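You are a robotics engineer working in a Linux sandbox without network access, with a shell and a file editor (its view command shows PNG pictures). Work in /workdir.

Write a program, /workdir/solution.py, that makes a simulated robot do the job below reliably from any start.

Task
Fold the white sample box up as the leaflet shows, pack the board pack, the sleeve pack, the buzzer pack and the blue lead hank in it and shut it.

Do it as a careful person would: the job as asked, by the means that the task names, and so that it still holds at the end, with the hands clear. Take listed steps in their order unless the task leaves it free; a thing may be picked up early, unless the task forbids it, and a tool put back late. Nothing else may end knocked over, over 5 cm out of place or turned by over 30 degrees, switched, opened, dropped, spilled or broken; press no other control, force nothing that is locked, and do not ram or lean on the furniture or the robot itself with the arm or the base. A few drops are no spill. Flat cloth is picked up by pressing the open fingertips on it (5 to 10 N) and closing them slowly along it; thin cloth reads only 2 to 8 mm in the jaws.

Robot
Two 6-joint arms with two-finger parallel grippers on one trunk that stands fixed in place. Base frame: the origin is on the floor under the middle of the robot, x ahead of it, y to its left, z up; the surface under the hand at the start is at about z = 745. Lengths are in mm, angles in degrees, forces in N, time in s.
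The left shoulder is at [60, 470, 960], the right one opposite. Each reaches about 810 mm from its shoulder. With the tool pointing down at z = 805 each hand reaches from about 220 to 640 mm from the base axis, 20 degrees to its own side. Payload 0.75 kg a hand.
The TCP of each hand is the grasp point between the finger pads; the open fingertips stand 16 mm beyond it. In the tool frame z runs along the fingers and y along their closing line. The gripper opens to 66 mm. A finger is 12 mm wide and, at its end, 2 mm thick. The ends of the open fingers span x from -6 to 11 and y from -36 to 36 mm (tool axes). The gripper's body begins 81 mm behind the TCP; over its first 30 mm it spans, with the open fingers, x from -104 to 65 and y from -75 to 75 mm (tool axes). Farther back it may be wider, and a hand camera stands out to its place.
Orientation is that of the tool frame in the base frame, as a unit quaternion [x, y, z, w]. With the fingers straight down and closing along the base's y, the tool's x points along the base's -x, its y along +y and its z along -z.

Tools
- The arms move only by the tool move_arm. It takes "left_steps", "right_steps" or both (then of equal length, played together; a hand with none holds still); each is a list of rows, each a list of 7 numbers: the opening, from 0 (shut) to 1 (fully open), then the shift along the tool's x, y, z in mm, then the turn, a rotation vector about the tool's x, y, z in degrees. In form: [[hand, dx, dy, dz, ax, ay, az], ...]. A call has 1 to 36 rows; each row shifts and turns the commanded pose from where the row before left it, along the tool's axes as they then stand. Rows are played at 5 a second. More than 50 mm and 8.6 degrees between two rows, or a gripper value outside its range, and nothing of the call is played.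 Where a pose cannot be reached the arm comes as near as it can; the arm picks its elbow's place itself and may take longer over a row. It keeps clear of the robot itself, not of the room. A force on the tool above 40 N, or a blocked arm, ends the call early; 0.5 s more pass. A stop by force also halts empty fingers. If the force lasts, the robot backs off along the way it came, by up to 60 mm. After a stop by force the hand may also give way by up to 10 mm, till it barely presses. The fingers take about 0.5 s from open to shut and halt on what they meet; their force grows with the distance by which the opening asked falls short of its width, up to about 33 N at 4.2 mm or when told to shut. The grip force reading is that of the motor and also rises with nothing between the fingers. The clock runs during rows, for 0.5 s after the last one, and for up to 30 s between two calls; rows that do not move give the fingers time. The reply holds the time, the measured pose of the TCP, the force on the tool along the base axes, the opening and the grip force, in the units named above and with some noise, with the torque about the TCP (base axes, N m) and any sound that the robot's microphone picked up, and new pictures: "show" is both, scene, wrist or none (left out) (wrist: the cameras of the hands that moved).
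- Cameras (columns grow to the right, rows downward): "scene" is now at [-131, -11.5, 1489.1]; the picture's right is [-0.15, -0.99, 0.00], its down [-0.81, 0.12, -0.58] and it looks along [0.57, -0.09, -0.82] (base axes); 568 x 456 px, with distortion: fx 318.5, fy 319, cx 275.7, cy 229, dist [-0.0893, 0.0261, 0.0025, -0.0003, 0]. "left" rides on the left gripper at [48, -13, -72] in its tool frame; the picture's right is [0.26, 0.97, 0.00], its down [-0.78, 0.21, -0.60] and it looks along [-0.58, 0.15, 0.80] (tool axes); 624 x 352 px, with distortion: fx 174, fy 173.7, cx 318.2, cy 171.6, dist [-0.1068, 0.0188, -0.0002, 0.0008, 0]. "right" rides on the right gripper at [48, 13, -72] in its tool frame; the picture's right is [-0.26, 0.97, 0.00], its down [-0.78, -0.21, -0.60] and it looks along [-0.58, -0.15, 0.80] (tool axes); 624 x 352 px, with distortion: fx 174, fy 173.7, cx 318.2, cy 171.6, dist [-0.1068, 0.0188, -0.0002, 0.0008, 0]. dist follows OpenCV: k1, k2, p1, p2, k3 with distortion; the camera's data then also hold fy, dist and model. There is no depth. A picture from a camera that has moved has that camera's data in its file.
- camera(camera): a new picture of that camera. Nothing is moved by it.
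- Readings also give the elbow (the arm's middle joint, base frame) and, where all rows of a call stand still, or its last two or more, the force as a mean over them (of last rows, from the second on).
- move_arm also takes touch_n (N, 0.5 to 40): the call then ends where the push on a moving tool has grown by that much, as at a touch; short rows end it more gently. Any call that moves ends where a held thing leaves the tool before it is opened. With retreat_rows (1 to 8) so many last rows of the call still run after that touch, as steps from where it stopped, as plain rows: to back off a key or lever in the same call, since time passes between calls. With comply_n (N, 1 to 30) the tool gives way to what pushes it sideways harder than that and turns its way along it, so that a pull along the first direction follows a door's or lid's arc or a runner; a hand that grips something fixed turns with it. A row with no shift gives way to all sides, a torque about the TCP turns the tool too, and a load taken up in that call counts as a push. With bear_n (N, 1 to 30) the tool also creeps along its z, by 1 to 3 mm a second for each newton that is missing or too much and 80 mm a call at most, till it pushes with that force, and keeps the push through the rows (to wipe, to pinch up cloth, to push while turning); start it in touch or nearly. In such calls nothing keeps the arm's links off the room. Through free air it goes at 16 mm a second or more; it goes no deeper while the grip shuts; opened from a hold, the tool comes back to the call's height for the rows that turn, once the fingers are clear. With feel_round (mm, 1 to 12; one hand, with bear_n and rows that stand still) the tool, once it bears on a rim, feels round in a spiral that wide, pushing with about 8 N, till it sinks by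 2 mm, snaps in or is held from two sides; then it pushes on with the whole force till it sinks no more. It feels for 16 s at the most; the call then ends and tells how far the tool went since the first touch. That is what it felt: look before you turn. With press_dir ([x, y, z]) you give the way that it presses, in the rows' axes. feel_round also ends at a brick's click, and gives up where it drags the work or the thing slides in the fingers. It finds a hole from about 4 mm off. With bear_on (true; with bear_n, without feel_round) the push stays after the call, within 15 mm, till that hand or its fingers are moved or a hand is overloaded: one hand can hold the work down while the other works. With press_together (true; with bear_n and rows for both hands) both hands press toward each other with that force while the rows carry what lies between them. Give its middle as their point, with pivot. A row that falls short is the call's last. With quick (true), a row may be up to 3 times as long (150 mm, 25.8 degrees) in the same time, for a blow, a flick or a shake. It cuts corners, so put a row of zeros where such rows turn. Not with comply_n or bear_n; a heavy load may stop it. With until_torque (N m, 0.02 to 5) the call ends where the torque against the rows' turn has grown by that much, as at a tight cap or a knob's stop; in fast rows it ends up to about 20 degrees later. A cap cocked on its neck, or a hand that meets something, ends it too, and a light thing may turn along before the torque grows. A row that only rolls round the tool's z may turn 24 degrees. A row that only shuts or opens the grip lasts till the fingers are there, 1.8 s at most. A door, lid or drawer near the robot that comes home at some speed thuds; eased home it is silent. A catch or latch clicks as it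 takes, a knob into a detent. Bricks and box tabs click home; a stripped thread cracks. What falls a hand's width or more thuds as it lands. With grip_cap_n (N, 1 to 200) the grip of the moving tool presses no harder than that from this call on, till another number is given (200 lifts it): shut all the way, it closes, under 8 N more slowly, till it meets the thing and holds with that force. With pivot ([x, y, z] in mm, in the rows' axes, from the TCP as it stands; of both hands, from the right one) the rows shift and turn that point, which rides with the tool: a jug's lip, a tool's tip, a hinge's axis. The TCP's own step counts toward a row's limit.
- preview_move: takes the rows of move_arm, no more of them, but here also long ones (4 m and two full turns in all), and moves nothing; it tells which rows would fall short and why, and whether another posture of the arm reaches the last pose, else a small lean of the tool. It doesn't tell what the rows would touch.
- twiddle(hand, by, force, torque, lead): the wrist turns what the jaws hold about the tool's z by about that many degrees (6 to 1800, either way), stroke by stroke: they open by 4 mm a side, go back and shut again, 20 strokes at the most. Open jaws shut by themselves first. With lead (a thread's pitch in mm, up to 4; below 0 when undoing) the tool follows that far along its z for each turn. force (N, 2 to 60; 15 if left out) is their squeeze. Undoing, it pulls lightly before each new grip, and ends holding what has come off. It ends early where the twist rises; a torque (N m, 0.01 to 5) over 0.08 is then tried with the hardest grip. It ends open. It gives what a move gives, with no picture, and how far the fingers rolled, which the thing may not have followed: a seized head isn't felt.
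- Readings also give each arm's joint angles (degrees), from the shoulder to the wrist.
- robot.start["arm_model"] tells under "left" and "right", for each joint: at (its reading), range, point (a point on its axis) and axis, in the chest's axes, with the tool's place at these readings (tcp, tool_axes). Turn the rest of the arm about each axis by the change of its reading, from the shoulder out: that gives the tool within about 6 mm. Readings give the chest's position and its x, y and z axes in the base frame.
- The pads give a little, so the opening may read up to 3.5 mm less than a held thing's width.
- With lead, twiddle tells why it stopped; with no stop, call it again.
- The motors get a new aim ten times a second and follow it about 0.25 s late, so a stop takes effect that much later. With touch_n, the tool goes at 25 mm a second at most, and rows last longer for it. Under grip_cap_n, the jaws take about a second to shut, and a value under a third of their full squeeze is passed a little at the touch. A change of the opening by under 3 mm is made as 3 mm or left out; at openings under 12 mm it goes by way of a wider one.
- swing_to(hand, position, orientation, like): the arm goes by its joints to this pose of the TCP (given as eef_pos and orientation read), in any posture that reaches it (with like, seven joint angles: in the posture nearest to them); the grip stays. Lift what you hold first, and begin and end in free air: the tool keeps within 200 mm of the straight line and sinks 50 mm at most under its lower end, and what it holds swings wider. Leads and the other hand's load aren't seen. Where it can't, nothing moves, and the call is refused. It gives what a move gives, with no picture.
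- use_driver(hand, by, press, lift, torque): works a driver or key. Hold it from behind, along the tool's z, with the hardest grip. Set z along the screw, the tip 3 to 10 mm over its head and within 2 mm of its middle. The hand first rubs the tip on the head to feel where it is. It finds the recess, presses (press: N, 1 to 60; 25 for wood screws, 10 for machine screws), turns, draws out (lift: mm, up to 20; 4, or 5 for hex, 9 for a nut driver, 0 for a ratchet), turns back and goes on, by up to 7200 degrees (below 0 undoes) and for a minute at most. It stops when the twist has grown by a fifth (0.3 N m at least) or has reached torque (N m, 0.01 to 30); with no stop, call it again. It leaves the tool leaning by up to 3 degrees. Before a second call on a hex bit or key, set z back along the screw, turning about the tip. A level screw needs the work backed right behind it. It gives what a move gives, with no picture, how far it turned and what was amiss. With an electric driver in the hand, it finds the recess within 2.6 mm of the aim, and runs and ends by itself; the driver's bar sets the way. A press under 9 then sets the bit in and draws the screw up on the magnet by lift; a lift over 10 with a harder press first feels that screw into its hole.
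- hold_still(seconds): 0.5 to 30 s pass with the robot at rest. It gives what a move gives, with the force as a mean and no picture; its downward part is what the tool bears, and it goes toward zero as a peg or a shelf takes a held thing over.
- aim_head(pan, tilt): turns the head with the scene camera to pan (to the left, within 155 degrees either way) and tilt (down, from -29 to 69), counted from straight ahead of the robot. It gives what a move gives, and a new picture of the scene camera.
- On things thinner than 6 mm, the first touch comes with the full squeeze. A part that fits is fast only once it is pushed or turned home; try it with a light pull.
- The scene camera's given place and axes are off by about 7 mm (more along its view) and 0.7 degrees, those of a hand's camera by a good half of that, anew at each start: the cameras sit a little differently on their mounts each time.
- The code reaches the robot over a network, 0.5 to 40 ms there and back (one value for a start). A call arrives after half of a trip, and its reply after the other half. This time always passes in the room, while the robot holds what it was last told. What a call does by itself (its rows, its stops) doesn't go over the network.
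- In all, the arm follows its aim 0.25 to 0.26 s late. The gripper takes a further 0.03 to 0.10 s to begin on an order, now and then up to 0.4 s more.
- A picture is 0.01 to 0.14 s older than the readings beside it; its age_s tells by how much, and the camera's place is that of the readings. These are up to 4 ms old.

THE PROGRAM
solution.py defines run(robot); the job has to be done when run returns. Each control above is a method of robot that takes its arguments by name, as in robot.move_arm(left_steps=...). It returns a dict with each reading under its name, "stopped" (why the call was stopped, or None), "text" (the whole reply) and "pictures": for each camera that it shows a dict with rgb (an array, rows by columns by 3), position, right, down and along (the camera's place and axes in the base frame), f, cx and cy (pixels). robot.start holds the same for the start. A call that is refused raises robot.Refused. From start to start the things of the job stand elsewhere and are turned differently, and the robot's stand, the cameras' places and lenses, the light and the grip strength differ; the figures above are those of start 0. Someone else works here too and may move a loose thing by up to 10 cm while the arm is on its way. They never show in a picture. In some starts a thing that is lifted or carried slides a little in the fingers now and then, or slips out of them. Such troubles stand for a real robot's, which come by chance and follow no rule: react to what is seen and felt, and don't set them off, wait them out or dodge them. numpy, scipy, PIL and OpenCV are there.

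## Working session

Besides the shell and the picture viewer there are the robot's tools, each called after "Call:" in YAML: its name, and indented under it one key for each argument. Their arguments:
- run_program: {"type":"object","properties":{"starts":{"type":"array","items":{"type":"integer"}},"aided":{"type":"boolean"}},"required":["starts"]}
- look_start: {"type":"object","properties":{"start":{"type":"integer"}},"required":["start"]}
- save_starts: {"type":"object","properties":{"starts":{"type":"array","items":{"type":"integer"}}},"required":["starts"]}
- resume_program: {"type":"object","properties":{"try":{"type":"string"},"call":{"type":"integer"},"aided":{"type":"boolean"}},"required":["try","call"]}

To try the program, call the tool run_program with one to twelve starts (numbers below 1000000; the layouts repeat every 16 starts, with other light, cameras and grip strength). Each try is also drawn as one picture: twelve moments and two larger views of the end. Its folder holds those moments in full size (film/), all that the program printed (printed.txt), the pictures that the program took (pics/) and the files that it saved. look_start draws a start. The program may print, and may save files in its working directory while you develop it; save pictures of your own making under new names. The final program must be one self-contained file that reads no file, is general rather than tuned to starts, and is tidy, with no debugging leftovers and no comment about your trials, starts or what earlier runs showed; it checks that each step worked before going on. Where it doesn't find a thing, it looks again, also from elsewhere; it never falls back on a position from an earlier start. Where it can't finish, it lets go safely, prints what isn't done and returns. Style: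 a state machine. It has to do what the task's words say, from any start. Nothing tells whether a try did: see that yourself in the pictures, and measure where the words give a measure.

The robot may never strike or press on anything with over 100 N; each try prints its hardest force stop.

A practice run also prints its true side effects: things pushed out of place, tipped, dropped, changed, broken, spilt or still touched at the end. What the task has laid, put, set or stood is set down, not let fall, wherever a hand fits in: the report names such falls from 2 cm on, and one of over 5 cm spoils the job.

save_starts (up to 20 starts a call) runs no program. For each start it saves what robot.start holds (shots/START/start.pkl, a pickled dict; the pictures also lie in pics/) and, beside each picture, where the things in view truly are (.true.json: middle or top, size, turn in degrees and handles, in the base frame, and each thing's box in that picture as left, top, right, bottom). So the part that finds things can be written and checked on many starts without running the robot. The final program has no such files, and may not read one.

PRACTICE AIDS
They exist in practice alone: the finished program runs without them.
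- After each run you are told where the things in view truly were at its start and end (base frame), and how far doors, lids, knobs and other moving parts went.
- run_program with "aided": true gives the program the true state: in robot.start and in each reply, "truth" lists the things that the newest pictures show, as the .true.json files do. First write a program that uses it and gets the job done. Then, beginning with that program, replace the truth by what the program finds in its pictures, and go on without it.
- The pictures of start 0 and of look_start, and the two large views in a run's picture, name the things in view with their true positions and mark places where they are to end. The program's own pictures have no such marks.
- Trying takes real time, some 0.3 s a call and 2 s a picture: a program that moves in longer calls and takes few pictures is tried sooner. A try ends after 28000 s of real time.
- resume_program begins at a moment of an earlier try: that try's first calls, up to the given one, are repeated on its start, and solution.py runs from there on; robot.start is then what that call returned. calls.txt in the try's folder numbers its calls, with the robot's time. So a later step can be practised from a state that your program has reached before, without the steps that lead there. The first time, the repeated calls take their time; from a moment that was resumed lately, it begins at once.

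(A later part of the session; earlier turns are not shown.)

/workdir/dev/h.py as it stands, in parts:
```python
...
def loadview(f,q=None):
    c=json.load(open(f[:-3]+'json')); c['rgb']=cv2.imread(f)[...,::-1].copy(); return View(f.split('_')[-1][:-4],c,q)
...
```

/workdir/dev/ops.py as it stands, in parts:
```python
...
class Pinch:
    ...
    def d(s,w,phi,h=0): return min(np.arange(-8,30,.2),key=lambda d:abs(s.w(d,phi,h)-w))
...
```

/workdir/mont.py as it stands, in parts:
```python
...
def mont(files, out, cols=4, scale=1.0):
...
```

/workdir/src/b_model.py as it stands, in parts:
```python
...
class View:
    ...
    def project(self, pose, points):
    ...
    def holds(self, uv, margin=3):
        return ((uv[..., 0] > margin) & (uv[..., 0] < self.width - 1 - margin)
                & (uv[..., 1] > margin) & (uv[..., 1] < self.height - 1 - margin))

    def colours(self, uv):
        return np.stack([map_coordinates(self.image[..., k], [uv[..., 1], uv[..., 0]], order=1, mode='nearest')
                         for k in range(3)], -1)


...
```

```bash
cd /workdir && cat dev/h.py && cat dev/exp37.py dev/exp38.py && cat dry.py show.py
```

```text
# dev harness: executes src/*, adds checkpoints and truth printing
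import sys,pickle,glob,json,os,time,traceback,types
sys.path.insert(0,'/workdir/dev'); sys.path.insert(0,'/workdir')
for _f in sorted(glob.glob('/workdir/src/*.py')): exec(compile(open(_f).read(),_f,'exec'))
from mont import mont
np.set_printoptions(precision=1,suppress=True,linewidth=220)
TN={'left side':'ls','right side':'rs','left front ear':'lfe','right front ear':'rfe','left back ear':'lbe','right back ear':'rbe','front wall':'fw','wall top':'top','inner wall':'in','back wall':'bw','lid':'lid','left lid wing':'lw','right lid wing':'rw','lid flap':'flap'}
class Spy:
    """wraps robot: counts calls, keeps the truth"""
    def __init__(s,robot): s._r=robot; s.start=robot.start; s.n=0; s.truth={}; s.Refused=robot.Refused; s.t=0; s.fresh=set(); s.took(robot.start)
    def took(s,r):
        s.last=r; s.t=r.get('time',s.t); s.fresh=set()
        for t in r.get('truth',[]) or []:
            k=t['name'].replace('white sample box','').strip() or 'box'; s.truth[k]=t; s.fresh.add(k)
        if r.get('heard'): print('   HEARD',s.n,r['heard'])
        return r
    def __getattr__(s,k):
        f=getattr(s._r,k)
        def g(**a):
            r=f(**{k:v for k,v in a.items() if v is not None}); s.n+=1; return s.took(r)
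        return g
def state(spy,tag=''):
    b=spy.truth.get('box',{})
    print(f'{tag}| box',b.get('centre'),b.get('yaw'),b.get('tilt'),' '.join(f"{TN.get(k,k)}{'' if k in spy.fresh else '?'}={t['now']:.1f}" for k,t in spy.truth.items() if abs(t.get('now',0))>.35))
def truebox(spy):
    G={'right side':(86.5,0),'left side':(-86.5,0),'back wall':(0,79),'front wall':(0,-79),'box':(0,0)}; T=spy.truth
    ks=[k for k in G if k in spy.fresh]
    if len(ks)<3: ks=[k for k in G if k in T]
    A=np.array([G[k] for k in ks],float); B=np.array([T[k].get('pivot',T[k]['centre'])[:2] for k in ks])
    a=(A-A.mean(0))@[1,1j]; b=(B-B.mean(0))@[1,1j]; y=np.angle((b*a.conj()).sum())
    return np.r_[B.mean(0)-rz(y)[:2,:2]@A.mean(0),y]
def dump(o):
    if isinstance(o,Step): return ('Step',tuple(o))
    return o
def checkpoint(rig,name,extra=None):
    spy=rig.robot; r=spy.hold_still(seconds=.5)
    st=dict(name=name,key=(r['time'],*r['left_eef_pos'],*r['right_eef_pos']),x=rig.belief.x,cov=rig.belief.cov,n=spy.n,truth=spy.truth,extra=extra,
            arms={h:dict(goal=tuple(a.goal),lean=a.lean,command=a.command,doubt=a.doubt) for h,a in rig.arms.items()})
    with open('ck.pkl','ab') as f: pickle.dump(st,f)
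    print(f'== checkpoint {name}: call {spy.n} t={r["time"]}')
def restore(rig):
    spy=rig.robot; r=spy.start
    if r['time']==0: return None,None
    key=V(r['time'],*r['left_eef_pos'],*r['right_eef_pos'])
    for f in sorted(glob.glob('/workdir/runs/*/ck.pkl'))[::-1]:
        with open(f,'rb') as fh:
            try:
                while 1:
                    st=pickle.load(fh); d=np.abs(V(*st['key'])-key)
                    if d[0]<.06 and d[1:].max()<.8: break
            except EOFError: continue
        rig.belief.x[:len(st['x'])]=st['x']; rig.belief.cov[:len(st['x']),:len(st['x'])]=st['cov']; spy.n=st['n']; spy.truth={**st['truth'],**spy.truth}
        for h,a in rig.arms.items():
            d=st['arms'][h]; a.goal=Step(*d['goal']); a.lean,a.command,a.doubt=d['lean'],d['command'],d['doubt']
        print('resumed',f,st['name']); return st['name'],st['extra']
    raise SystemExit('no checkpoint')
def overlay(b,v,x=None,sc=2,full=False):
    x=b.x if x is None else x
    im=cv2.resize(v.rgb[...,::-1],None,fx=sc,fy=sc,interpolation=cv2.INTER_CUBIC)
    faces,pick,uv,n=b.contour(v,x)
    P=lambda p:tuple(int(round(a*sc+(sc-1)/2)) for a in p)
    if full:
        for p in v.project(b.camera(v,x),b.rim(x,faces)): cv2.circle(im,P(p),0,(255,0,0),-1)
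    if len(pick):
        off,found=b.find_edges(v,uv,n,2.5)
        for p,o,f in zip(uv,off,found): cv2.circle(im,P(p),1,(0,200,0) if f and abs(o)<1.2 else (0,0,255),-1)
    return im
def loadview(f,q=None):
    c=json.load(open(f[:-3]+'json')); c['rgb']=cv2.imread(f)[...,::-1].copy(); return View(f.split('_')[-1][:-4],c,q)
class Lab(Rig):
    """experiments in the box frame"""
    def __init__(s,robot):
        super().__init__(Spy(robot)); s.at,s.mem=restore(s); s.mem=s.mem or {}
    def ck(s,name): checkpoint(s,name,s.mem)
    @property
    def M(s): return rz(s.belief['box'][2])
    def W(s,*p): b=s.belief['box']; return V(b[0],b[1],TABLE+b[3])+s.M@V(*p)
    def B(s,p): return s.M.T@(p-s.W(0,0,0))
    def T(s,z,x=None,y=None): return s.M@tool(V(*z),None if x is None else V(*x),None if y is None else V(*y))
    def rep(s,a,msg=''):
        F=V(*s.robot.last.get(a.hand+'_contact_force',[0,0,0]))
        print(f'[{s.robot.n}] {msg} {a.hand[0]} at',s.B(a.where(a.goal.tip)),'lag',s.M.T@a.lag(),'F',F.round(),'o',a.opening,s.robot.last.get(a.hand+'_gripper_force'),end=' '); state(s.robot)
    def sync(s):
        """take the box's movement from the truth"""
        t=truebox(s.robot)
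        if 'tb' in s.mem: s.belief.x[s.belief.at['box'][:3]]+=t-s.mem['tb']
        s.mem['tb']=t
    def best(s,a,point,axes,tip=TIP):
        qs=[a.solve(point,axes,tip,near) for near in (a.goal.q*[1,1,1,0,0,0]+[0,0,0,0,1,0],)]
        if qs[0] is None: raise Trouble(f'no reach {a.hand} {point}')
        return qs[0]
    def travel(s,a,point,axes,tip=TIP,opening=None,height=110):
        here=a.where(); st=[]
        if here[2]<TABLE+height-5: up=V(*here[:2],TABLE+height); st=a.line([Way(up,a.eased(up,a.pose()[1]),push=0)])
        top=V(*point[:2],max(point[2],TABLE+height))
        st+=a.swing(s.best(a,top,a.eased(top,axes,tip),tip),opening,st[-1] if st else None,TABLE+height)
        st+=a.line([Way(point,axes)],tip,start=st[-1]); s.play({a:st},free=True)
    def park(s,a): s.travel(a,V(330,SIDE[a.hand]*380,1000),DOWN)
    def calib(s,a,views):
        for k,(t,z,x,h) in enumerate(views):
            R=s.T(z,x=x); d=R@unit(V(-.15,0,1)); p=s.W(*t,0)+d*h/d[2]-R@V(48,0,-72)
            s.travel(a,p,R,TCP,JAW,height=60); v=s.look(a.hand); b=s.belief
            fits=[]
            for roll in ((-4,0,4) if k==0 else (0,)):
                x0=b.x.copy(); x0[b.at[a.hand+' joints'][3]]+=rad(roll); fits.append(b.fit(v,x0))
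            f=max(fits,key=lambda f:f[2])
            if f[2]>50: b.adopt(f)
            print(a.hand,f[2:],deg(b[a.hand+' joints']),b[a.hand+' mount'][:3],b['box'][[0,1,3]],'lag',a.lag())
def guard(f):
    def run(robot):
        try: f(Lab(robot))
        except Trouble as e: print('TROUBLE',e); traceback.print_exc(limit=-3,file=sys.stdout)
    return run

# ---- dry runs
from scipy.spatial import cKDTree
def _box(x,y,z,d=9):
    g=[np.linspace(a,b,max(2,int((b-a)/d)+1)) for a,b in (x,y,z)]; P=np.stack(np.meshgrid(*g,indexing='ij'),-1)
    m=np.ones(P.shape[:3],bool); m[1:-1,1:-1,1:-1]=False; return P[m]
def hand_points(hand,opening):
    o=opening/2; F=[]
    for z in np.arange(16,-82,-6.):
        k=min(1,(16-z)/66); x0,x1=-6-42*k,6+(8 if z<-35 else 0); t=2+24*k
        for s in (1,-1): F+=[(x,s*(o+y),z) for x in np.linspace(x0,x1,5) for y in (0,t)]
    cy=-13*SIDE[hand]
    return dict(finger=np.array(F),rail=_box((-35,15),(-78,78),(-107,-81)),cam=_box((38,65),(cy-14,cy+14),(-96,-70)),mount=_box((-104,-35),(-25,25),(-135,-81)),body=_box((-35,15),(-25,25),(-215,-107)))
def card_points(b):
    P={}
    for k,(R,t) in b.frames().items():
        o=PANELS[k][3]; g=np.stack(np.meshgrid(np.arange(o[:,0].min(),o[:,0].max(),5),np.arange(o[:,1].min(),o[:,1].max(),5)),-1).reshape(-1,2)
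        g=np.r_[g[[cv2.pointPolygonTest(o.astype('f4'),tuple(p),False)>=0 for p in g.tolist()]],RIM[RIM_PANEL==list(PANELS).index(k)][:,:2]]
        P[k]=np.c_[g,0*g[:,0]]@R.T+t
    return P
LEAF=555
def clearances(rig,plans):
    n=max(map(len,plans.values())); CP=card_points(rig.belief); names=np.concatenate([[k]*len(p) for k,p in CP.items()]); T=cKDTree(np.vstack(list(CP.values()))); worst={}
    def note(k,d): worst[k]=min(worst.get(k,1e9),d)
    for i in sorted(set(range(0,n,2))|{n-1}):
        cl={}
        for h,a in rig.arms.items():
            st=plans[a][min(i,len(plans[a])-1)] if a in plans else a.goal; p,R=a.pose(st.q)
            cl[h]={k:P@R.T+p for k,P in hand_points(h,st.opening).items()}
            _,_,O,_=chain(h,st.q); fore=O[3]+np.linspace(0,1,12)[:,None]*(O[2]-O[3]); cl[h]['fore']=np.vstack([fore+30*d for d in np.r_[np.eye(3),-np.eye(3)]])
            if a in plans:
                m=np.minimum(st.q-LOW,HIGH-st.q); note(f'{h[0]} q{m.argmin()} limit',deg(m.min())*3); note(f'{h[0]} elbow',(deg(st.q[2])-12)*1.5); note(f'{h[0]} wrist sing',abs(deg(st.q[4]))*1.5)
                for k,P in cl[h].items():
                    if k!='finger':
                        d,j=T.query(P); note(f'{h[0]} {k}-{names[j[d.argmin()]]}',d.min()); note(f'{h[0]} {k}-table',P[:,2].min()-TABLE)
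                    note(f'{h[0]} {k}-leaflet',(LEAF+.3*(P[:,2]-TABLE)-P[:,0]).min())
                    note(f'{h[0]} {k}-platform',np.maximum(P[:,0]-170,P[:,2]-833).min())
        Tr=cKDTree(np.vstack(list(cl['right'].values()))); nr=np.concatenate([[k]*len(p) for k,p in cl['right'].items()])
        for k,P in cl['left'].items(): d,j=Tr.query(P); note(f'l {k}-r {nr[j[d.argmin()]]}',d.min())
    return {k:round(float(v)) for k,v in worst.items() if v<15}
class DrySpy:
    def __init__(s,start): s.start=start; s.n=0; s.truth={}; s.fresh=set(); s.last={}; s.Refused=Exception
    def __getattr__(s,k): return lambda **a:{}
class Dry(Lab):
    def __init__(s,run,name):
        d=sorted(glob.glob(f'/workdir/runs/{run}*'))[-1]; st=None
        with open(d+'/ck.pkl','rb') as fh:
            while st is None or st['name']!=name: st=pickle.load(fh)
        Rig.__init__(s,DrySpy(pickle.load(open('/workdir/shots/0/start.pkl','rb')))); s.at,s.mem=name,st['extra'] or {}
        s.belief.x[:len(st['x'])]=st['x']
        for h,a in s.arms.items(): a.goal=Step(*st['arms'][h]['goal']); a.q=a.goal.q
        for k,t in st['truth'].items():
            if 'now' in t: s.belief.x[s.belief.crease({'front wall':'front','wall top':'top','inner wall':'inner','back wall':'back'}.get(k,k.replace('lid wing','wing').replace('lid flap','flap')))]=rad(t['now'])
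    def play(s,plans,**k):
        c=clearances(s,plans); fr=[f for f in traceback.extract_stack() if f.filename.endswith(('solution.py','ops.py'))]
        if c: print('  line',[f.lineno for f in fr],c)
        for a,st in plans.items(): a.goal=st[-1]; a.q=a.goal.q; a.opening=min(66,2*abs(a.goal.tip[1])) or a.goal.opening
    def look(s,n): pass
    def rep(s,*a): pass
    def sync(s): pass
    def ck(s,n): print('ck',n)
def _set(s,**k):
    N=dict(ls='left side',rs='right side',lfe='left front ear',rfe='right front ear',lbe='left back ear',rbe='right back ear',fw='front',top='top',inn='inner',bw='back',lid='lid',flap='flap',lw='left wing',rw='right wing')
    for a,v in k.items(): s.belief.x[s.belief.crease(N[a])]=rad(v)
Lab.set=_set
def guard(f):
    def run(robot):
        try: f(robot if isinstance(robot,Lab) else Lab(robot))
        except Trouble as e: print('TROUBLE',e); print([(os.path.basename(t.filename),t.lineno) for t in traceback.extract_tb(sys.exc_info()[2])])
    return run
import sys; sys.path.insert(0,'/workdir/dev')
from ops import *
@guard
def run(S):
    L,R,b=S.left,S.right,S.belief; W=S.W; X=10
    S.sync(); S.set(fw=90,top=85,inn=95,lw=0)
    g=front_grip(S); S.travel(R,g.point,g.axes,opening=40,height=80); S.move(R,Way(opening=0),Way(),Way(),Way()); S.rep(R,'grip')
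    S.move(L,Way(opening=30),Way(),Way(),Way(W(-86.5,60,90)))
    P=30; fx=-1
    f=lambda p,back,lid,flap=0,d=0,**k:on(frame(S,'flap',p,back=back,lid=lid,flap=flap),(0,295+d,0),(0,-1,0),(fx,0,0),**k)
    w=f(P,-6,-4,d=55); S.travel(L,w.point,w.axes,opening=66,height=140)
    S.move(R,*[front_grip(S,p) for p in np.linspace(0,P,9)],show='both'); S.rep(R,'pitched')
    S.move(L,f(P,-6,-4),show='wrist'); S.move(L,Way(opening=0),*[Way()]*5); S.rep(L,'flap')
    K=np.linspace(0,1,22)
    both(S,L,[f(P*max(0,1-2*k),-6+94*k,-4+12*min(1,3*k)) for k in K],R,[front_grip(S,P*max(0,1-2*k)) for k in K],pace=30,swing=7); S.look('scene'); S.rep(L,'up')
    S.robot.hold_still(seconds=10); S.rep(L,'held')
    S.move(L,*[f(0,88-33*k,8+42*k) for k in np.linspace(0,1,8)],pace=30); S.robot.hold_still(seconds=3); S.rep(L,'lid')
    S.move(L,*[f(0,55-7*k,50-28*k) for k in np.linspace(0,1,6)],Way(opening=40),Way(),Way(),Way(),f(0,48,22,d=60),pace=30,show='scene'); S.rep(L,'free'); S.ck('lidup')
    t=S.robot.truth; bw,lid=(t['back wall']['now'],t['lid']['now']) if t else (48,22)
    carry(S,R,365,30,18); wing(S,1,bw,lid); carry(S,R,389,30,-5); wing(S,-1,bw,lid); S.ck('wings')
    g=lambda flap,d=0,back=bw,lid=lid:on(frame(S,'flap',back=back,lid=lid,flap=flap),(0,298+d,0),(0,-1,0),(fx,0,0))
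    w=g(0,50); S.travel(L,w.point,w.axes,opening=66,height=250)
    S.move(L,g(0),Way(opening=0),*[Way()]*5); S.rep(L,'flap')
    S.move(L,*[g(110*k,0,bw-18*k,lid-10*k) for k in np.linspace(0,1,16)],swing=8,show='both'); S.rep(L,'creased')
    S.move(L,*[g(110-55*k,0,bw-18+18*k,lid-10+10*k) for k in np.linspace(0,1,9)],Way(opening=40),Way(),Way(),Way(),g(55,50),swing=8,show='scene'); S.rep(L,'free'); S.ck('flap')
import sys; sys.path.insert(0,'/workdir/dev')
from ops import *
@guard
def run(S):
    L,R,b=S.left,S.right,S.belief; W=S.W; fx=-1
    bw,lid=44,13
    carry(S,R,365,30,18); wing(S,1,bw,lid); carry(S,R,389,30,-5); wing(S,-1,bw,lid); S.ck('wings')
    bw=42
    g=lambda flap,d=0,back=bw,lid=lid:on(frame(S,'flap',back=back,lid=lid,flap=flap),(0,298+d,0),(0,-1,0),(fx,0,0))
    w=g(0,50); S.travel(L,w.point,w.axes,opening=66,height=250)
    S.move(L,g(0),Way(opening=0),*[Way()]*5); S.rep(L,'flap')
    S.move(L,*[g(110*k,0,bw-12*k,lid) for k in np.linspace(0,1,16)],swing=8,show='both'); S.rep(L,'creased')
    S.move(L,*[g(110-55*k,0,bw-12+12*k,lid) for k in np.linspace(0,1,9)],Way(opening=40),Way(),Way(),Way(),g(55,50),swing=8,show='scene'); S.rep(L,'free'); S.ck('flap')
import os; os.environ['OMP_NUM_THREADS']='1'
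import sys,solution
from h import Dry
solution.run(Dry(*sys.argv[1:3]))
import sys,glob,cv2,numpy as np,os
from mont import mont
# show.py run [cols] [scale] [filter...]   ; crop hand cams to the middle with CROP env
d=sorted(glob.glob(f'runs/{sys.argv[1]}*'))[-1] if not os.path.isdir(sys.argv[1]) else sys.argv[1]
cols=int(sys.argv[2]); sc=float(sys.argv[3]); sel=sys.argv[4:]
fs=[f for f in sorted(glob.glob(d+'/pics/*.png')) if not os.path.basename(f).startswith('000')]
if sel:
    if sel[0].startswith('-') : fs=fs[int(sel[0]):]
    elif ':' in sel[0]: a,b=sel[0].split(':'); fs=fs[int(a or 0):int(b) if b else None]
    else: fs=[f for f in fs if any(s in os.path.basename(f) for s in sel)]
ims=[]
for f in fs:
    im=cv2.imread(f)
    if 'scene' in f:
        x0,y0,w=map(int,os.environ.get('SC','110,90,312').split(',')); h=int(w*352/624)
        im=cv2.resize(im[y0:y0+h,x0:x0+w],(624,352),interpolation=cv2.INTER_CUBIC)
    elif 'CROP' in os.environ:
        x0,y0,w=map(int,os.environ['CROP'].split(',')); h=int(w*352/624)
        im=cv2.resize(im[y0:y0+h,x0:x0+w],(624,352),interpolation=cv2.INTER_CUBIC)
    cv2.putText(im,os.path.basename(f)[:-4],(4,345),0,.7,(0,255,255),2); ims.append(im)
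mont(ims,'v/a.png',cols,sc); print(d,len(fs))
```

```bash
cd /workdir; for r in 012 023 030 034 035 036 037 038 041 042; do echo "=== $r"; cat runs/${r}_start9/solution.py; done
```

```text
=== 012
import sys; sys.path.insert(0,'/workdir/dev')
from h import *
@guard
def run(S):
    L,R,b=S.left,S.right,S.belief
    t=truebox(S.robot); b.suppose(b.at['box'][:3],t,[1,1,.003]); S.sync(); print(t)
    S.park(R)
    S.calib(L,[((0,0),(0,0,-1),(0,1,0),220),((60,-40),(.3,-.4,-1),(0,-1,0),150),((-70,60),(0,-.5,-1),(1,0,0),150),((60,60),(-.3,-.4,-1),(-1,0,0),150),((0,-100),(.3,-.6,-1),(-1,1,0),140)])
    S.park(L)
    S.calib(R,[((0,-60),(0,.4,-1),(0,-1,0),220),((60,-100),(.3,.5,-1),(0,1,0),150),((-70,-60),(-.2,.5,-1),(1,0,0),150),((60,0),(.3,.8,-1),(-1,0,0),150),((0,-140),(0,0,-1),(-1,-1,0),140)])
    S.ck('calib')
    S.travel(R,S.W(-30,-10,12),S.T((0,.7,-1),y=(1,0,0)),opening=40); S.rep(R,'above')
    S.travel(L,S.W(146,10,12),S.T((-.2,-.3,-1),y=(-1,0,0)),tip=V(0,-33,16),opening=66); S.rep(L,'above')
    S.look('scene'); S.look('left'); S.look('right')
    S.ck('above')
=== 023
import sys; sys.path.insert(0,'/workdir/dev')
from ops import *
def fold(S,a,c,u,r,be,flip,N=6,F=16):
    P=Pinch(S,a,c,u,r,be,flip); d=66-r
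    S.travel(a,P.c-P.u*(d-6)+EZ*16,P.R(-6),tip=P.tip(66),opening=66,height=70)
    P.go([(d-6,4,-6,66,66,0),(d-6,4,-6,66,66,3),(d+2,4,-6,66,66,2)],'edge',pace=4)
    d0=d+2
    P.go([(d0,0,-2.4,66,66,4),(d0,0,-2.4,66,66,F)],'seat')
    P.go([(d0,0,-2.4,66,0,F)]*3,'squeeze',grip_cap_n=N,show='wrist')
    for ph in ((1,4,8,12,16,20),(24,28,32,36,40),(44,48,52,55)):
        P.go([(d0,0,p,P.w(d,p),0,F) for p in ph],f'phi {ph[-1]}')
    S.look(a.hand)
    P.go([(d0,0,55,63,63,F),(d0,0,55,66,66,4),(d0-3,4,55,66,66,0),(d0-5,6,0,66,66,0),(d0+2,5,0,66,66,0),(d0+2,0,0,66,66,0),(d0+2,0,0,66,66,F)],'again')
    S.look(a.hand)
    d+=2; d0+=2; h=r*np.sin(rad(32))
    P.go([(d0,0,0,P.w(d,0,h),0,F)]*4,'squeeze')
    for ph in ((4,8,12),(16,20,24),(28,32,36),(40,44,48)):
        P.go([(d0,0,p,min(a.opening,P.w(d,p,h)),18,F) for p in ph],f'phi {ph[-1]}')
    S.look(a.hand); S.look('scene')
    P.go([(d0,0,48,40,40,4),(d0,4,30,60,60,0),(d0,60,0,66,66,0)],'free',pace=10); S.sync()
@guard
def run(S):
    L,R,b=S.left,S.right,S.belief; W=S.W
    S.park(R); S.look('scene'); S.ck('parked')
    fold(S,L,(-86.5,10),(-1,0),51.5,.15,-1); S.ck('a')
    fold(S,L,(86.5,10),(1,0),51.5,.15,1); S.ck('b')
=== 030
import sys; sys.path.insert(0,'/workdir/dev')
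from ops import *
@guard
def run(S):
    L,R,b=S.left,S.right,S.belief; W=S.W
    S.set(ls=73)
    fold(S,L,(86.5,10),(1,0),51.5,.15,1); S.set(rs=80); S.ck('sides')
    S.travel(L,W(0,90,150),DOWN)
    hold(S,R,-15,-180,(.25,.8,-1),(1,-.2,0),10,60); slide(S,R,390,170,0,12)
    for s,e in ((1,1),(-1,1),(1,-1),(-1,-1)): ear(S,s,e)
    lift(S,R,60); S.travel(L,W(0,190,150),DOWN); S.look('scene'); S.sync(); S.rep(L); S.ck('ears')
=== 034
import sys; sys.path.insert(0,'/workdir/dev')
from ops import *
@guard
def run(S):
    L,R,b=S.left,S.right,S.belief; W=S.W
    S.set(ls=73,rs=78)
    S.travel(L,W(90,0,24),S.T((0,0,-1),y=(1,0,0)),opening=44,height=70); S.move(L,Way(opening=0),Way(),Way(),Way(W(86.5,0,24))); carry(S,L,375,170,0)
    S.move(L,Way(opening=40),Way(),Way(),Way(W(90,0,90)))
    hold(S,R,-15,-180,(.25,.8,-1),(1,-.2,0),10,60)
    overfold(S,1); overfold(S,-1); S.ck('over')
    for s,e in ((1,1),(-1,1),(1,-1),(-1,-1)): ear(S,s,e)
    lift(S,R,60); S.travel(R,V(330,-200,900),DOWN)
    A=S.T((0,-.5,-1),x=(0,1,0))
    S.travel(L,W(-88,50,65),A,opening=44)
    S.move(L,Way(W(-88,28,26)),Way(opening=0),Way(),Way(),Way(W(-86.5,28,26)),pace=10); S.rep(L,'grip')
    carry(S,L,385,125,0); S.ck('held')
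    front(S); S.ck('up'); roll(S); S.ck('front')
=== 035
import sys; sys.path.insert(0,'/workdir/dev')
from ops import *
@guard
def run(S):
    L,R,b=S.left,S.right,S.belief; W=S.W; X=10
    roll(S); S.ck('pinch')
    S.robot.hold_still(seconds=3); S.rep(R,'3s')
    S.move(R,Way(push=V(0,0,-8)),Way(),Way()); S.rep(R,'8')
    S.move(R,Way(push=V(0,0,-16)),Way(),Way()); S.rep(R,'16')
    S.robot.hold_still(seconds=3); S.rep(R,'3s')
    S.move(R,Way(W(X,-75.8,8),push=V(0,0,-16)),Way(),Way(),pace=3,show='wrist'); S.rep(R,'16')
    S.move(R,Way(push=0),Way(opening=16),Way(),Way(),Way(),show='wrist'); S.rep(R,'open')
    S.move(R,Way(opening=25),Way(),Way(),Way(W(X,-75.8,90)),show='both'); S.rep(R,'free'); S.ck('front')
=== 036
import sys; sys.path.insert(0,'/workdir/dev')
from ops import *
@guard
def run(S):
    L,R,b=S.left,S.right,S.belief; W=S.W; X=10
    S.sync(); S.set(fw=90,top=75,inn=105)
    A=S.T((.25,.0,-1),x=(0,-1,0))
    A=S.T((0,.1,-1),x=(0,-1,0))
    S.travel(R,W(X,-74,65),A,opening=66,height=70)
    S.move(R,Way(W(X,-74,56)),Way(push=V(0,0,-6)),Way(),Way(),pace=4,show='wrist'); S.rep(R,'6')
    for F in (12,18,24):
        S.move(R,Way(push=V(0,0,-F)),Way(),Way()); S.rep(R,str(F))
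    S.robot.hold_still(seconds=3); S.rep(R,'3s'); print(S.robot.last.get('text'))
    S.move(R,Way(push=0),Way(W(X,-74,90)),show='wrist'); S.rep(R,'free'); S.ck('pressed')
=== 037
import sys; sys.path.insert(0,'/workdir/dev')
from ops import *
@guard
def run(S):
    L,R,b=S.left,S.right,S.belief; W=S.W; X=10
    S.sync(); S.set(fw=90,top=85,inn=95,lw=0)
    g=front_grip(S); S.travel(R,g.point,g.axes,opening=40,height=80); S.move(R,Way(opening=0),Way(),Way(),Way()); S.rep(R,'grip')
    S.move(L,Way(opening=30),Way(),Way(),Way(W(-86.5,60,90)))
    P=30; fx=-1
    f=lambda p,back,lid,flap=0,d=0,**k:on(frame(S,'flap',p,back=back,lid=lid,flap=flap),(0,295+d,0),(0,-1,0),(fx,0,0),**k)
    w=f(P,-6,-4,d=55); S.travel(L,w.point,w.axes,opening=66,height=140)
    S.move(R,*[front_grip(S,p) for p in np.linspace(0,P,9)],show='both'); S.rep(R,'pitched')
    S.move(L,f(P,-6,-4),show='wrist'); S.move(L,Way(opening=0),*[Way()]*5); S.rep(L,'flap')
    K=np.linspace(0,1,22)
    both(S,L,[f(P*max(0,1-2*k),-6+94*k,-4+12*min(1,3*k)) for k in K],R,[front_grip(S,P*max(0,1-2*k)) for k in K],pace=30,swing=7); S.look('scene'); S.rep(L,'up')
    S.robot.hold_still(seconds=10); S.rep(L,'held')
    S.move(L,*[f(0,88-33*k,8+42*k) for k in np.linspace(0,1,8)],pace=30); S.robot.hold_still(seconds=3); S.rep(L,'lid')
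    S.move(L,*[f(0,55-7*k,50-28*k) for k in np.linspace(0,1,6)],Way(opening=40),Way(),Way(),Way(),f(0,48,22,d=60),pace=30,show='scene'); S.rep(L,'free'); S.ck('lidup')
    t=S.robot.truth; bw,lid=(t['back wall']['now'],t['lid']['now']) if t else (48,22)
    carry(S,R,365,30,18); wing(S,1,bw,lid); carry(S,R,389,30,-5); wing(S,-1,bw,lid); S.ck('wings')
    g=lambda flap,d=0,back=bw,lid=lid:on(frame(S,'flap',back=back,lid=lid,flap=flap),(0,298+d,0),(0,-1,0),(fx,0,0))
    w=g(0,50); S.travel(L,w.point,w.axes,opening=66,height=250)
    S.move(L,g(0),Way(opening=0),*[Way()]*5); S.rep(L,'flap')
    S.move(L,*[g(110*k,0,bw-18*k,lid-10*k) for k in np.linspace(0,1,16)],swing=8,show='both'); S.rep(L,'creased')
    S.move(L,*[g(110-55*k,0,bw-18+18*k,lid-10+10*k) for k in np.linspace(0,1,9)],Way(opening=40),Way(),Way(),Way(),g(55,50),swing=8,show='scene'); S.rep(L,'free'); S.ck('flap')
=== 038
import sys; sys.path.insert(0,'/workdir/dev')
from ops import *
@guard
def run(S):
    L,R,b=S.left,S.right,S.belief; W=S.W; fx=-1
    bw,lid=44,13
    carry(S,R,365,30,18); wing(S,1,bw,lid); carry(S,R,389,30,-5); wing(S,-1,bw,lid); S.ck('wings')
    bw=42
    g=lambda flap,d=0,back=bw,lid=lid:on(frame(S,'flap',back=back,lid=lid,flap=flap),(0,298+d,0),(0,-1,0),(fx,0,0))
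    w=g(0,50); S.travel(L,w.point,w.axes,opening=66,height=250)
    S.move(L,g(0),Way(opening=0),*[Way()]*5); S.rep(L,'flap')
    S.move(L,*[g(110*k,0,bw-12*k,lid) for k in np.linspace(0,1,16)],swing=8,show='both'); S.rep(L,'creased')
    S.move(L,*[g(110-55*k,0,bw-12+12*k,lid) for k in np.linspace(0,1,9)],Way(opening=40),Way(),Way(),Way(),g(55,50),swing=8,show='scene'); S.rep(L,'free'); S.ck('flap')
=== 041
import sys; sys.path.insert(0,'/workdir/dev')
from ops import *
@guard
def run(S):
    S.sync(); S.set(bw=42); closing(S); S.set(bw=90,lid=66); S.ck('onlid'); shut(S); S.ck('shut')
=== 042
import sys; sys.path.insert(0,'/workdir/dev')
from ops import *
@guard
def run(S):
    shut(S); S.ck('shut')
```

View /workdir/start0/pics/000_scene.png

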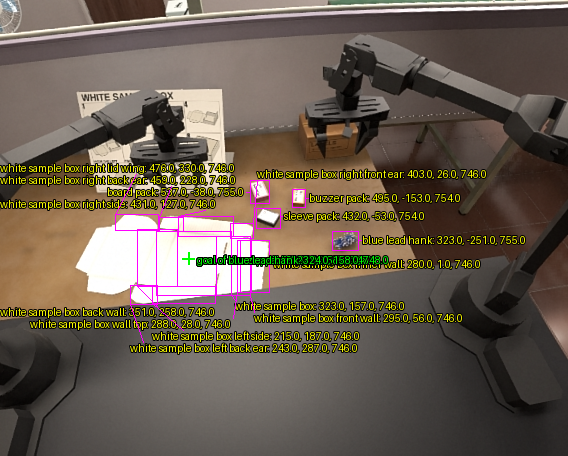

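```bash
cd /workdir && cat mont.py && python3 - <<'E'
import cv2,numpy as np
from mont import mont
ims=[cv2.imread(f'shots/{s}/pics/000_scene.png') for s in range(16)]
for s,i in enumerate(ims): cv2.putText(i,str(s),(5,30),0,1,(0,255,255),2)
mont(ims,'v/a.png',4,.8)
E
ls runs/042_start9 runs/042_start9/pics shots/0 shots/0/pics; cat shots/0/pics/000_scene.true.json | head -c 3000
```

```text
import sys, cv2, numpy as np
def mont(files, out, cols=4, scale=1.0):
    ims=[cv2.imread(f) if isinstance(f,str) else f for f in files]
    h=max(i.shape[0] for i in ims); w=max(i.shape[1] for i in ims)
    rows=(len(ims)+cols-1)//cols
    M=np.zeros((rows*h,cols*w,3),np.uint8)
    for k,i in enumerate(ims):
        M[(k//cols)*h:(k//cols)*h+i.shape[0],(k%cols)*w:(k%cols)*w+i.shape[1]]=i
    if scale!=1: M=cv2.resize(M,None,fx=scale,fy=scale,interpolation=cv2.INTER_CUBIC if scale>1 else cv2.INTER_AREA)
    cv2.imwrite(out,M)
if __name__=='__main__':
    mont(sys.argv[4:],sys.argv[1],int(sys.argv[2]),float(sys.argv[3]))
runs/042_start9:
calls.txt
ck.pkl
film
film.png
pics
printed.txt
solution.py

runs/042_start9/pics:
211_scene.json
211_scene.png
212_scene.json
212_scene.png
213_scene.json
213_scene.png
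214_scene.json
214_scene.png
215_right.json
215_right.png
215_scene.json
215_scene.png
217_scene.json
217_scene.png
218_right.json
218_right.png
218_scene.json
218_scene.png
220_scene.json
220_scene.png

shots/0:
pics
start.pkl

shots/0/pics:
000_left.json
000_left.png
000_left.true.json
000_right.json
000_right.png
000_right.true.json
000_scene.json
000_scene.png
000_scene.true.json
{"time_s": 0.0, "things": [{"name": "white sample box", "centre": [323.0, 157.0, 746.0], "size": [173.0, 158.0, 3.0], "yaw": -15.0, "tilt": 0, "foot_top_z": [745.0, 748.0], "box": [156, 231, 231, 295]}, {"name": "board pack", "centre": [537.0, -38.0, 755.0], "size": [66.0, 42.0, 20.0], "yaw": 11.0, "tilt": 0, "foot_top_z": [745.0, 765.0], "box": [250, 180, 269, 203]}, {"name": "white sample box inside", "top": [324.0, 158.0, 748.0], "size": [146.0, 121.0], "yaw": -15.0}, {"name": "sleeve pack", "centre": [432.0, -53.0, 754.0], "size": [56.0, 40.0, 18.0], "yaw": 56.0, "tilt": 0, "foot_top_z": [745.0, 763.0], "box": [256, 208, 280, 228]}, {"name": "buzzer pack", "centre": [495.0, -153.0, 754.0], "size": [58.0, 36.0, 18.0], "yaw": -14.0, "tilt": 0, "foot_top_z": [745.0, 763.0], "box": [292, 189, 305, 207]}, {"name": "blue lead hank", "centre": [323.0, -251.0, 755.0], "size": [66.0, 36.0, 20.0], "yaw": 108.0, "tilt": 0, "foot_top_z": [745.0, 765.0], "box": [332, 231, 358, 250]}, {"name": "white sample box right side", "centre": [431.0, 127.0, 746.0], "moves": "turns", "axis": [-0.27, -0.96, 0.0], "pivot": [407.0, 134.0, 746.0], "now": 0.0, "shut_open": [90.0, 0.0], "box": [178, 216, 233, 236]}, {"name": "white sample box right back ear", "centre": [459.0, 228.0, 746.0], "handles": [[461.0, 250.0, 746.0]], "moves": "turns", "axis": [0.96, -0.27, 0.0], "pivot": [452.0, 200.0, 746.0], "now": 0.0, "shut_open":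 [90.0, 0.0], "box": [159, 217, 183, 231]}, {"name": "white sample box right front ear", "centre": [403.0, 26.0, 746.0], "handles": [[393.0, 5.0, 746.0]], "moves": "turns", "axis": [-0.96, 0.27, 0.0], "pivot": [412.0, 54.0, 746.0], "now": -0.0, "shut_open": [90.0, 0.0], "box": [230, 223, 253, 238]}, {"name": "white sample box back wall", "centre": [351.0, 258.0, 746.0], "moves": "turns", "axis": [0.96, -0.27, 0.0], "pivot": [344.0, 233.0, 746.0], "now": -0.0, "shut_open": [90.0, 0.0], "box": [137, 229, 177, 286]}, {"name": "white sample box front wall", "centre": [295.0, 56.0, 746.0], "moves": "turns", "axis": [-0.96, 0.27, 0.0], "pivot": [302.0, 81.0, 746.0], "now": -0.0, "shut_open": [90.0, 0.0], "box": [216, 236, 250, 295]}, {"name": "white sample box wall top", "centre": [288.0, 28.0, 746.0], "moves": "turns", "axis": [-0.96, 0.27, 0.0], "pivot": [289.0, 31.0, 746.0], "now": -0.0, "shut_open": [90.0, 0.0], "box": [237, 240, 251, 292]}, {"name": "white sample box left side", "centre": [215.0, 187.0, 746.0], "moves": "turns", "axis": [0.27, 0.96, 0.0], "pivot": [240.0, 180.0, 746.0], "now": -0.0, "shut_open": [90.0, 0.0], "box": [152, 286, 215, 303]}, {"name": "white sample box inner wall", "centre": [280.0, 1.0, 746.0], "handles": [[276.0, -16.0, 746.0]], "moves": "turns", "axis": [-0.96, 0.27, 0.0], "pivot": [287.0, 25.0, 746.0], "now": -0.0, "shut_open": [90.0, 0.0], "box": [240, 240, 269, 292]}, {"name": "white sample box right lid wing", "centre": [476.0, 330.0, 746.0], "handles": [[494.0, 337.0, 746.0]], "moves": "turns", "axis": [-0.27, -0.
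```

View /workdir/v/a.png

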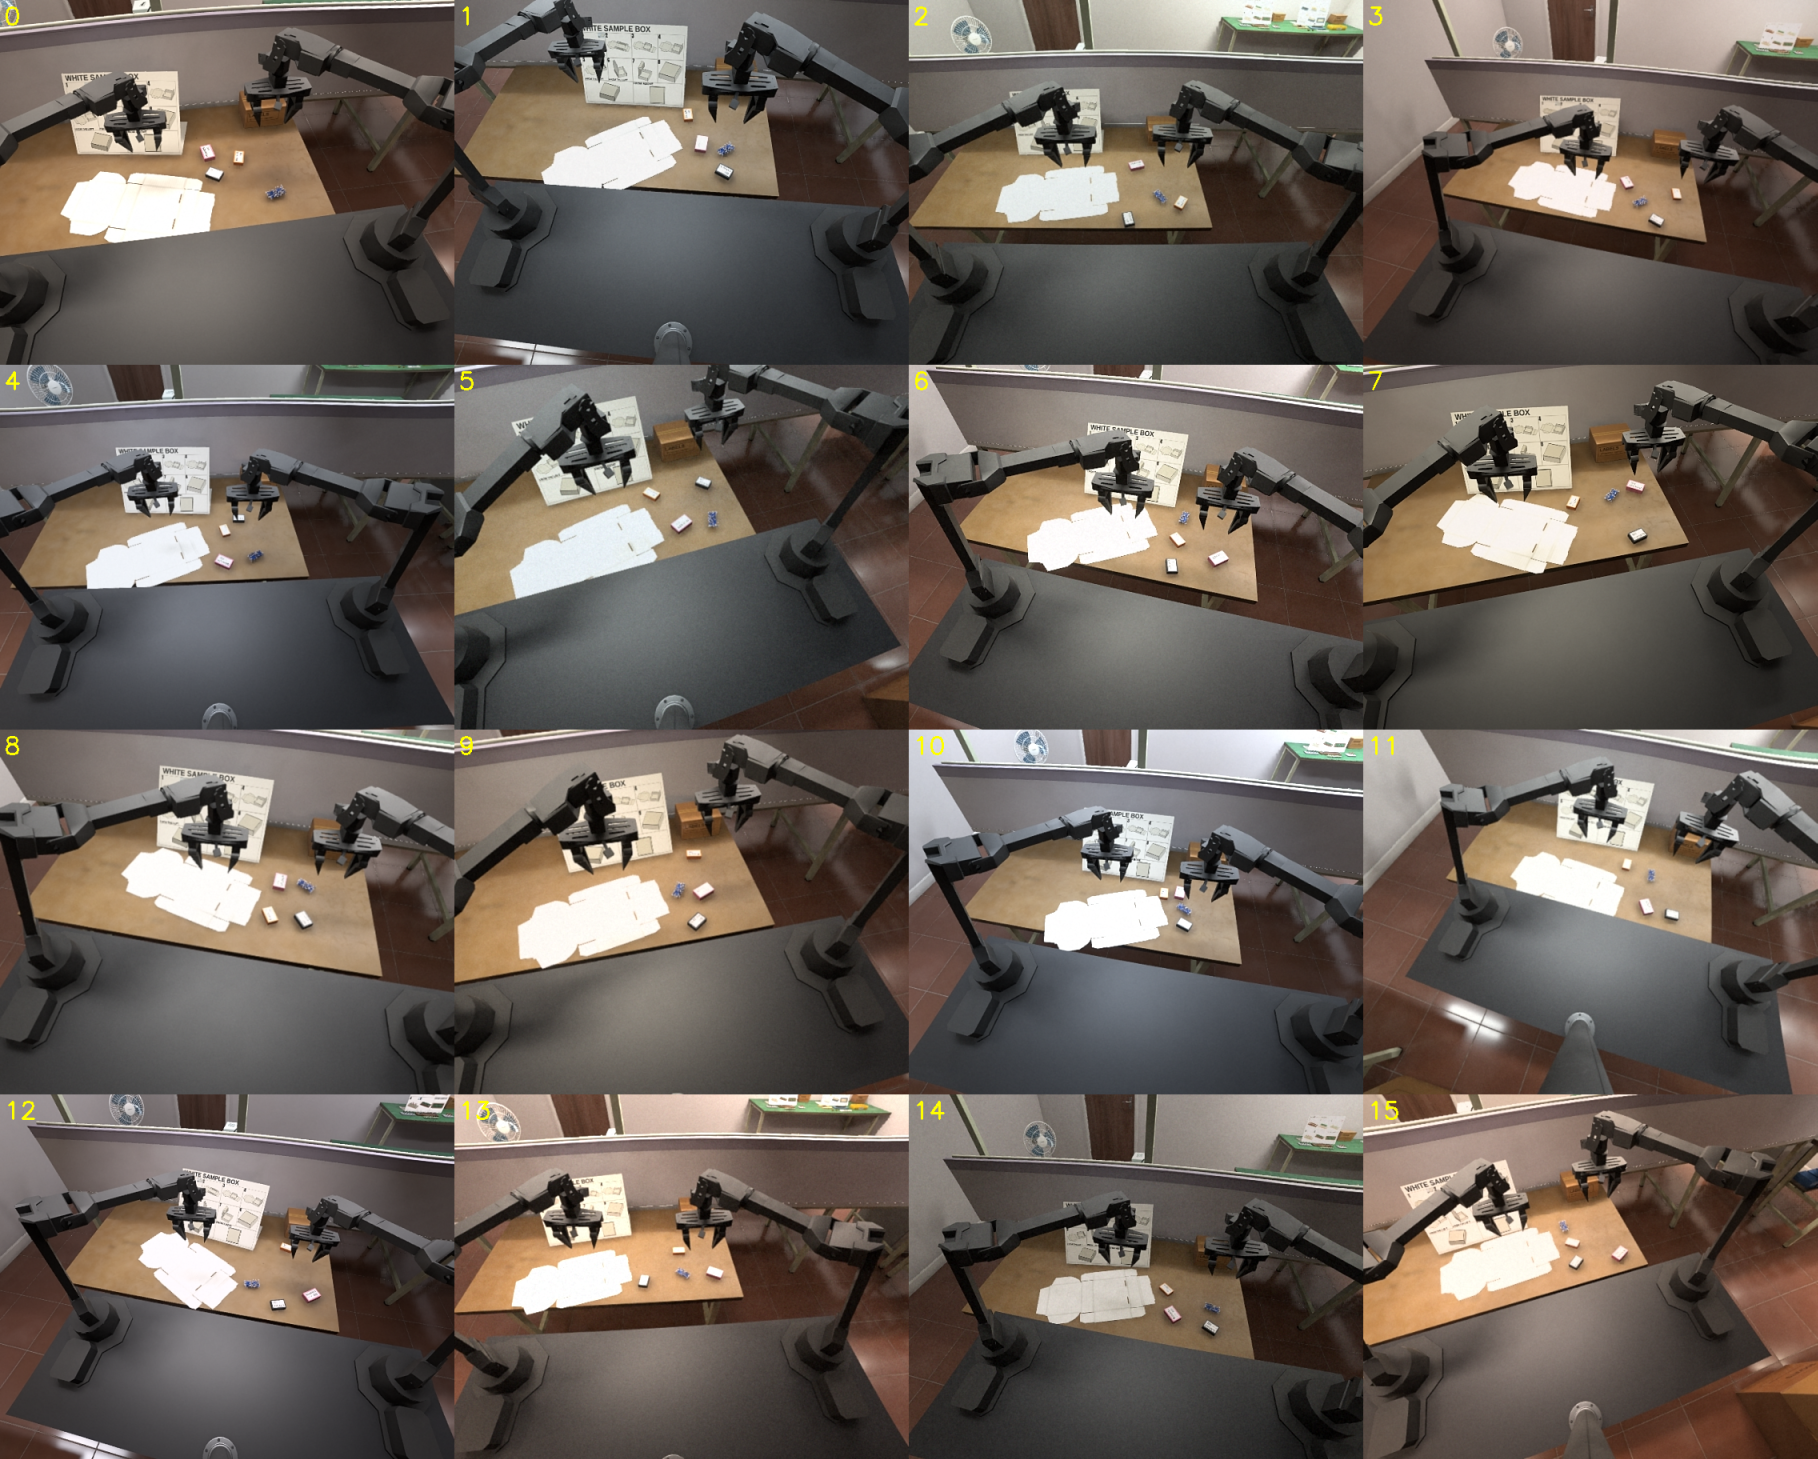

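View /workdir/runs/042_start9/film.png

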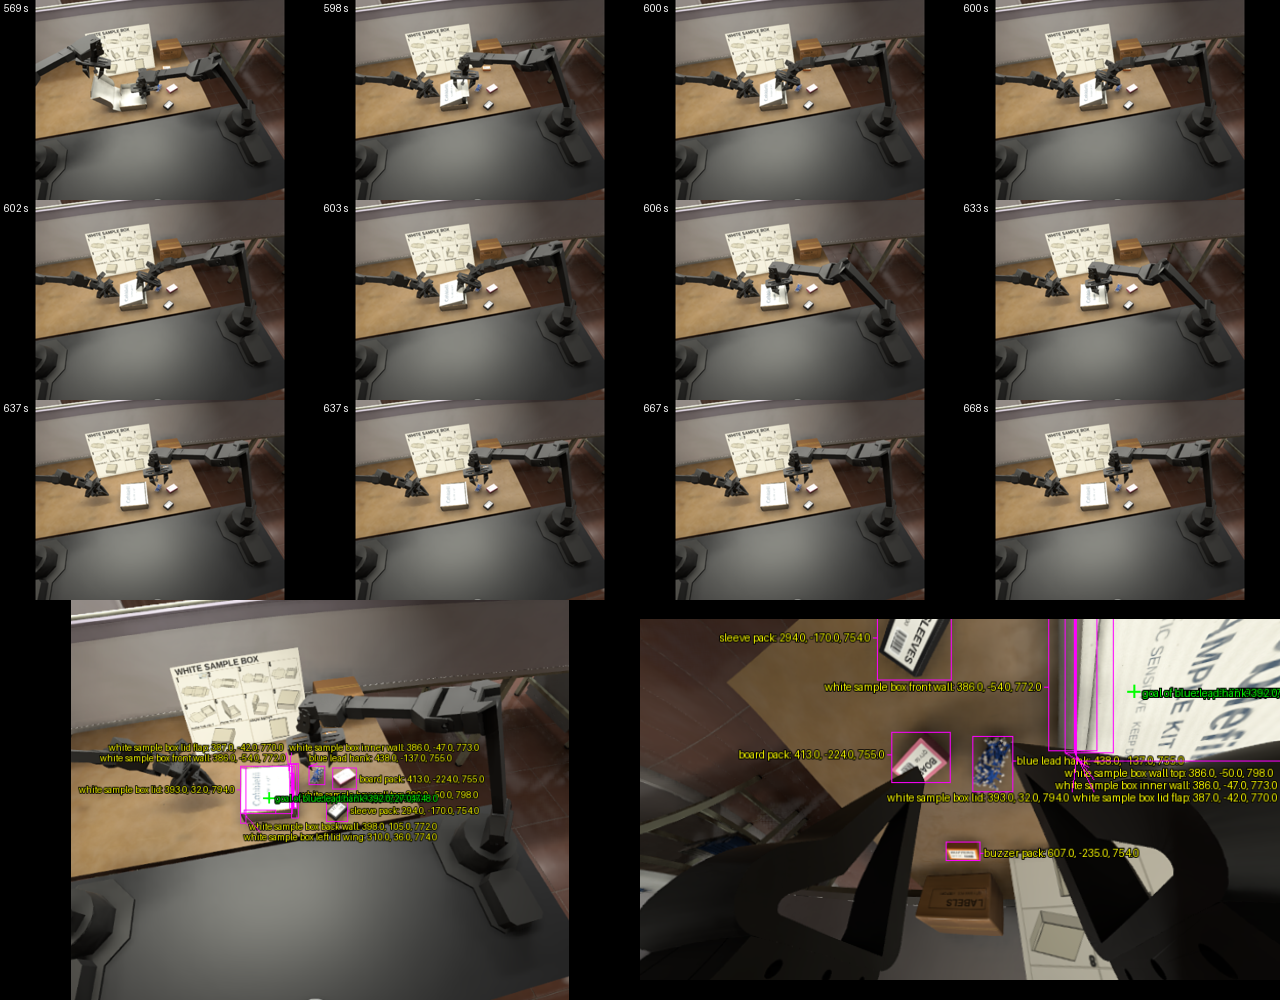

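```bash
cd /workdir && cat > dev/t10.py <<'E'
from h import *
g=np.stack(np.meshgrid(np.arange(340,541,8.),np.arange(-300,561,8.),[TABLE]),-1).reshape(-1,3)
def tc(f):
    v=loadview(f); pose=(v.place,v.axes); d=g-v.place; uv=v.project(pose,g); k=v.holds(uv)&(d@v.axes[:,2]>.42*norm(d,axis=1))
    v.image=cv2.GaussianBlur(v.rgb.astype('f4'),(0,0),.7); c=v.colours(uv[k])+1
    if len(c)<20: return None
    br=c[:,1]>.35*np.percentile(c[:,1],90); r=np.log(c[:,0]/c[:,2]); top=np.percentile(r[br],85); s=br&(abs(r-top)<.15)
    return np.median(c[s],0),s.sum(),len(c),np.percentile(c,97,axis=0)
for f in sorted(glob.glob('runs/012_start9/pics/*.png'))+sorted(glob.glob('runs/03[5-8]_start9/pics/*[tf]t.png'))+sorted(glob.glob('runs/038_start9/pics/*scene.png')): print(f,tc(f))
for s in range(16):
    print(s,*[ (lambda t:t and (t[0],t[3]))(tc(f'shots/{s}/pics/000_{c}.png')) for c in ('scene','left','right')])
E
OMP_NUM_THREADS=1 PYTHONPATH=dev python3 dev/t10.py | sed 's/array//g; s/, dtype=float32//g; s/np.int64//g'
```

```text
Traceback (most recent call last):
  File "/workdir/dev/t10.py", line 1, in <module>
    from h import *
  File "/workdir/dev/h.py", line 4, in <module>
    for _f in sorted(glob.glob('/workdir/src/*.py')): exec(compile(open(_f).read(),_f,'exec'))
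                                                      ~~~~^^^^^^^^^^^^^^^^^^^^^^^^^^^^^^^^^^^^
  File "/workdir/src/a_base.py", line 4, in <module>
    import cv2
ModuleNotFoundError: No module named 'cv2'
```

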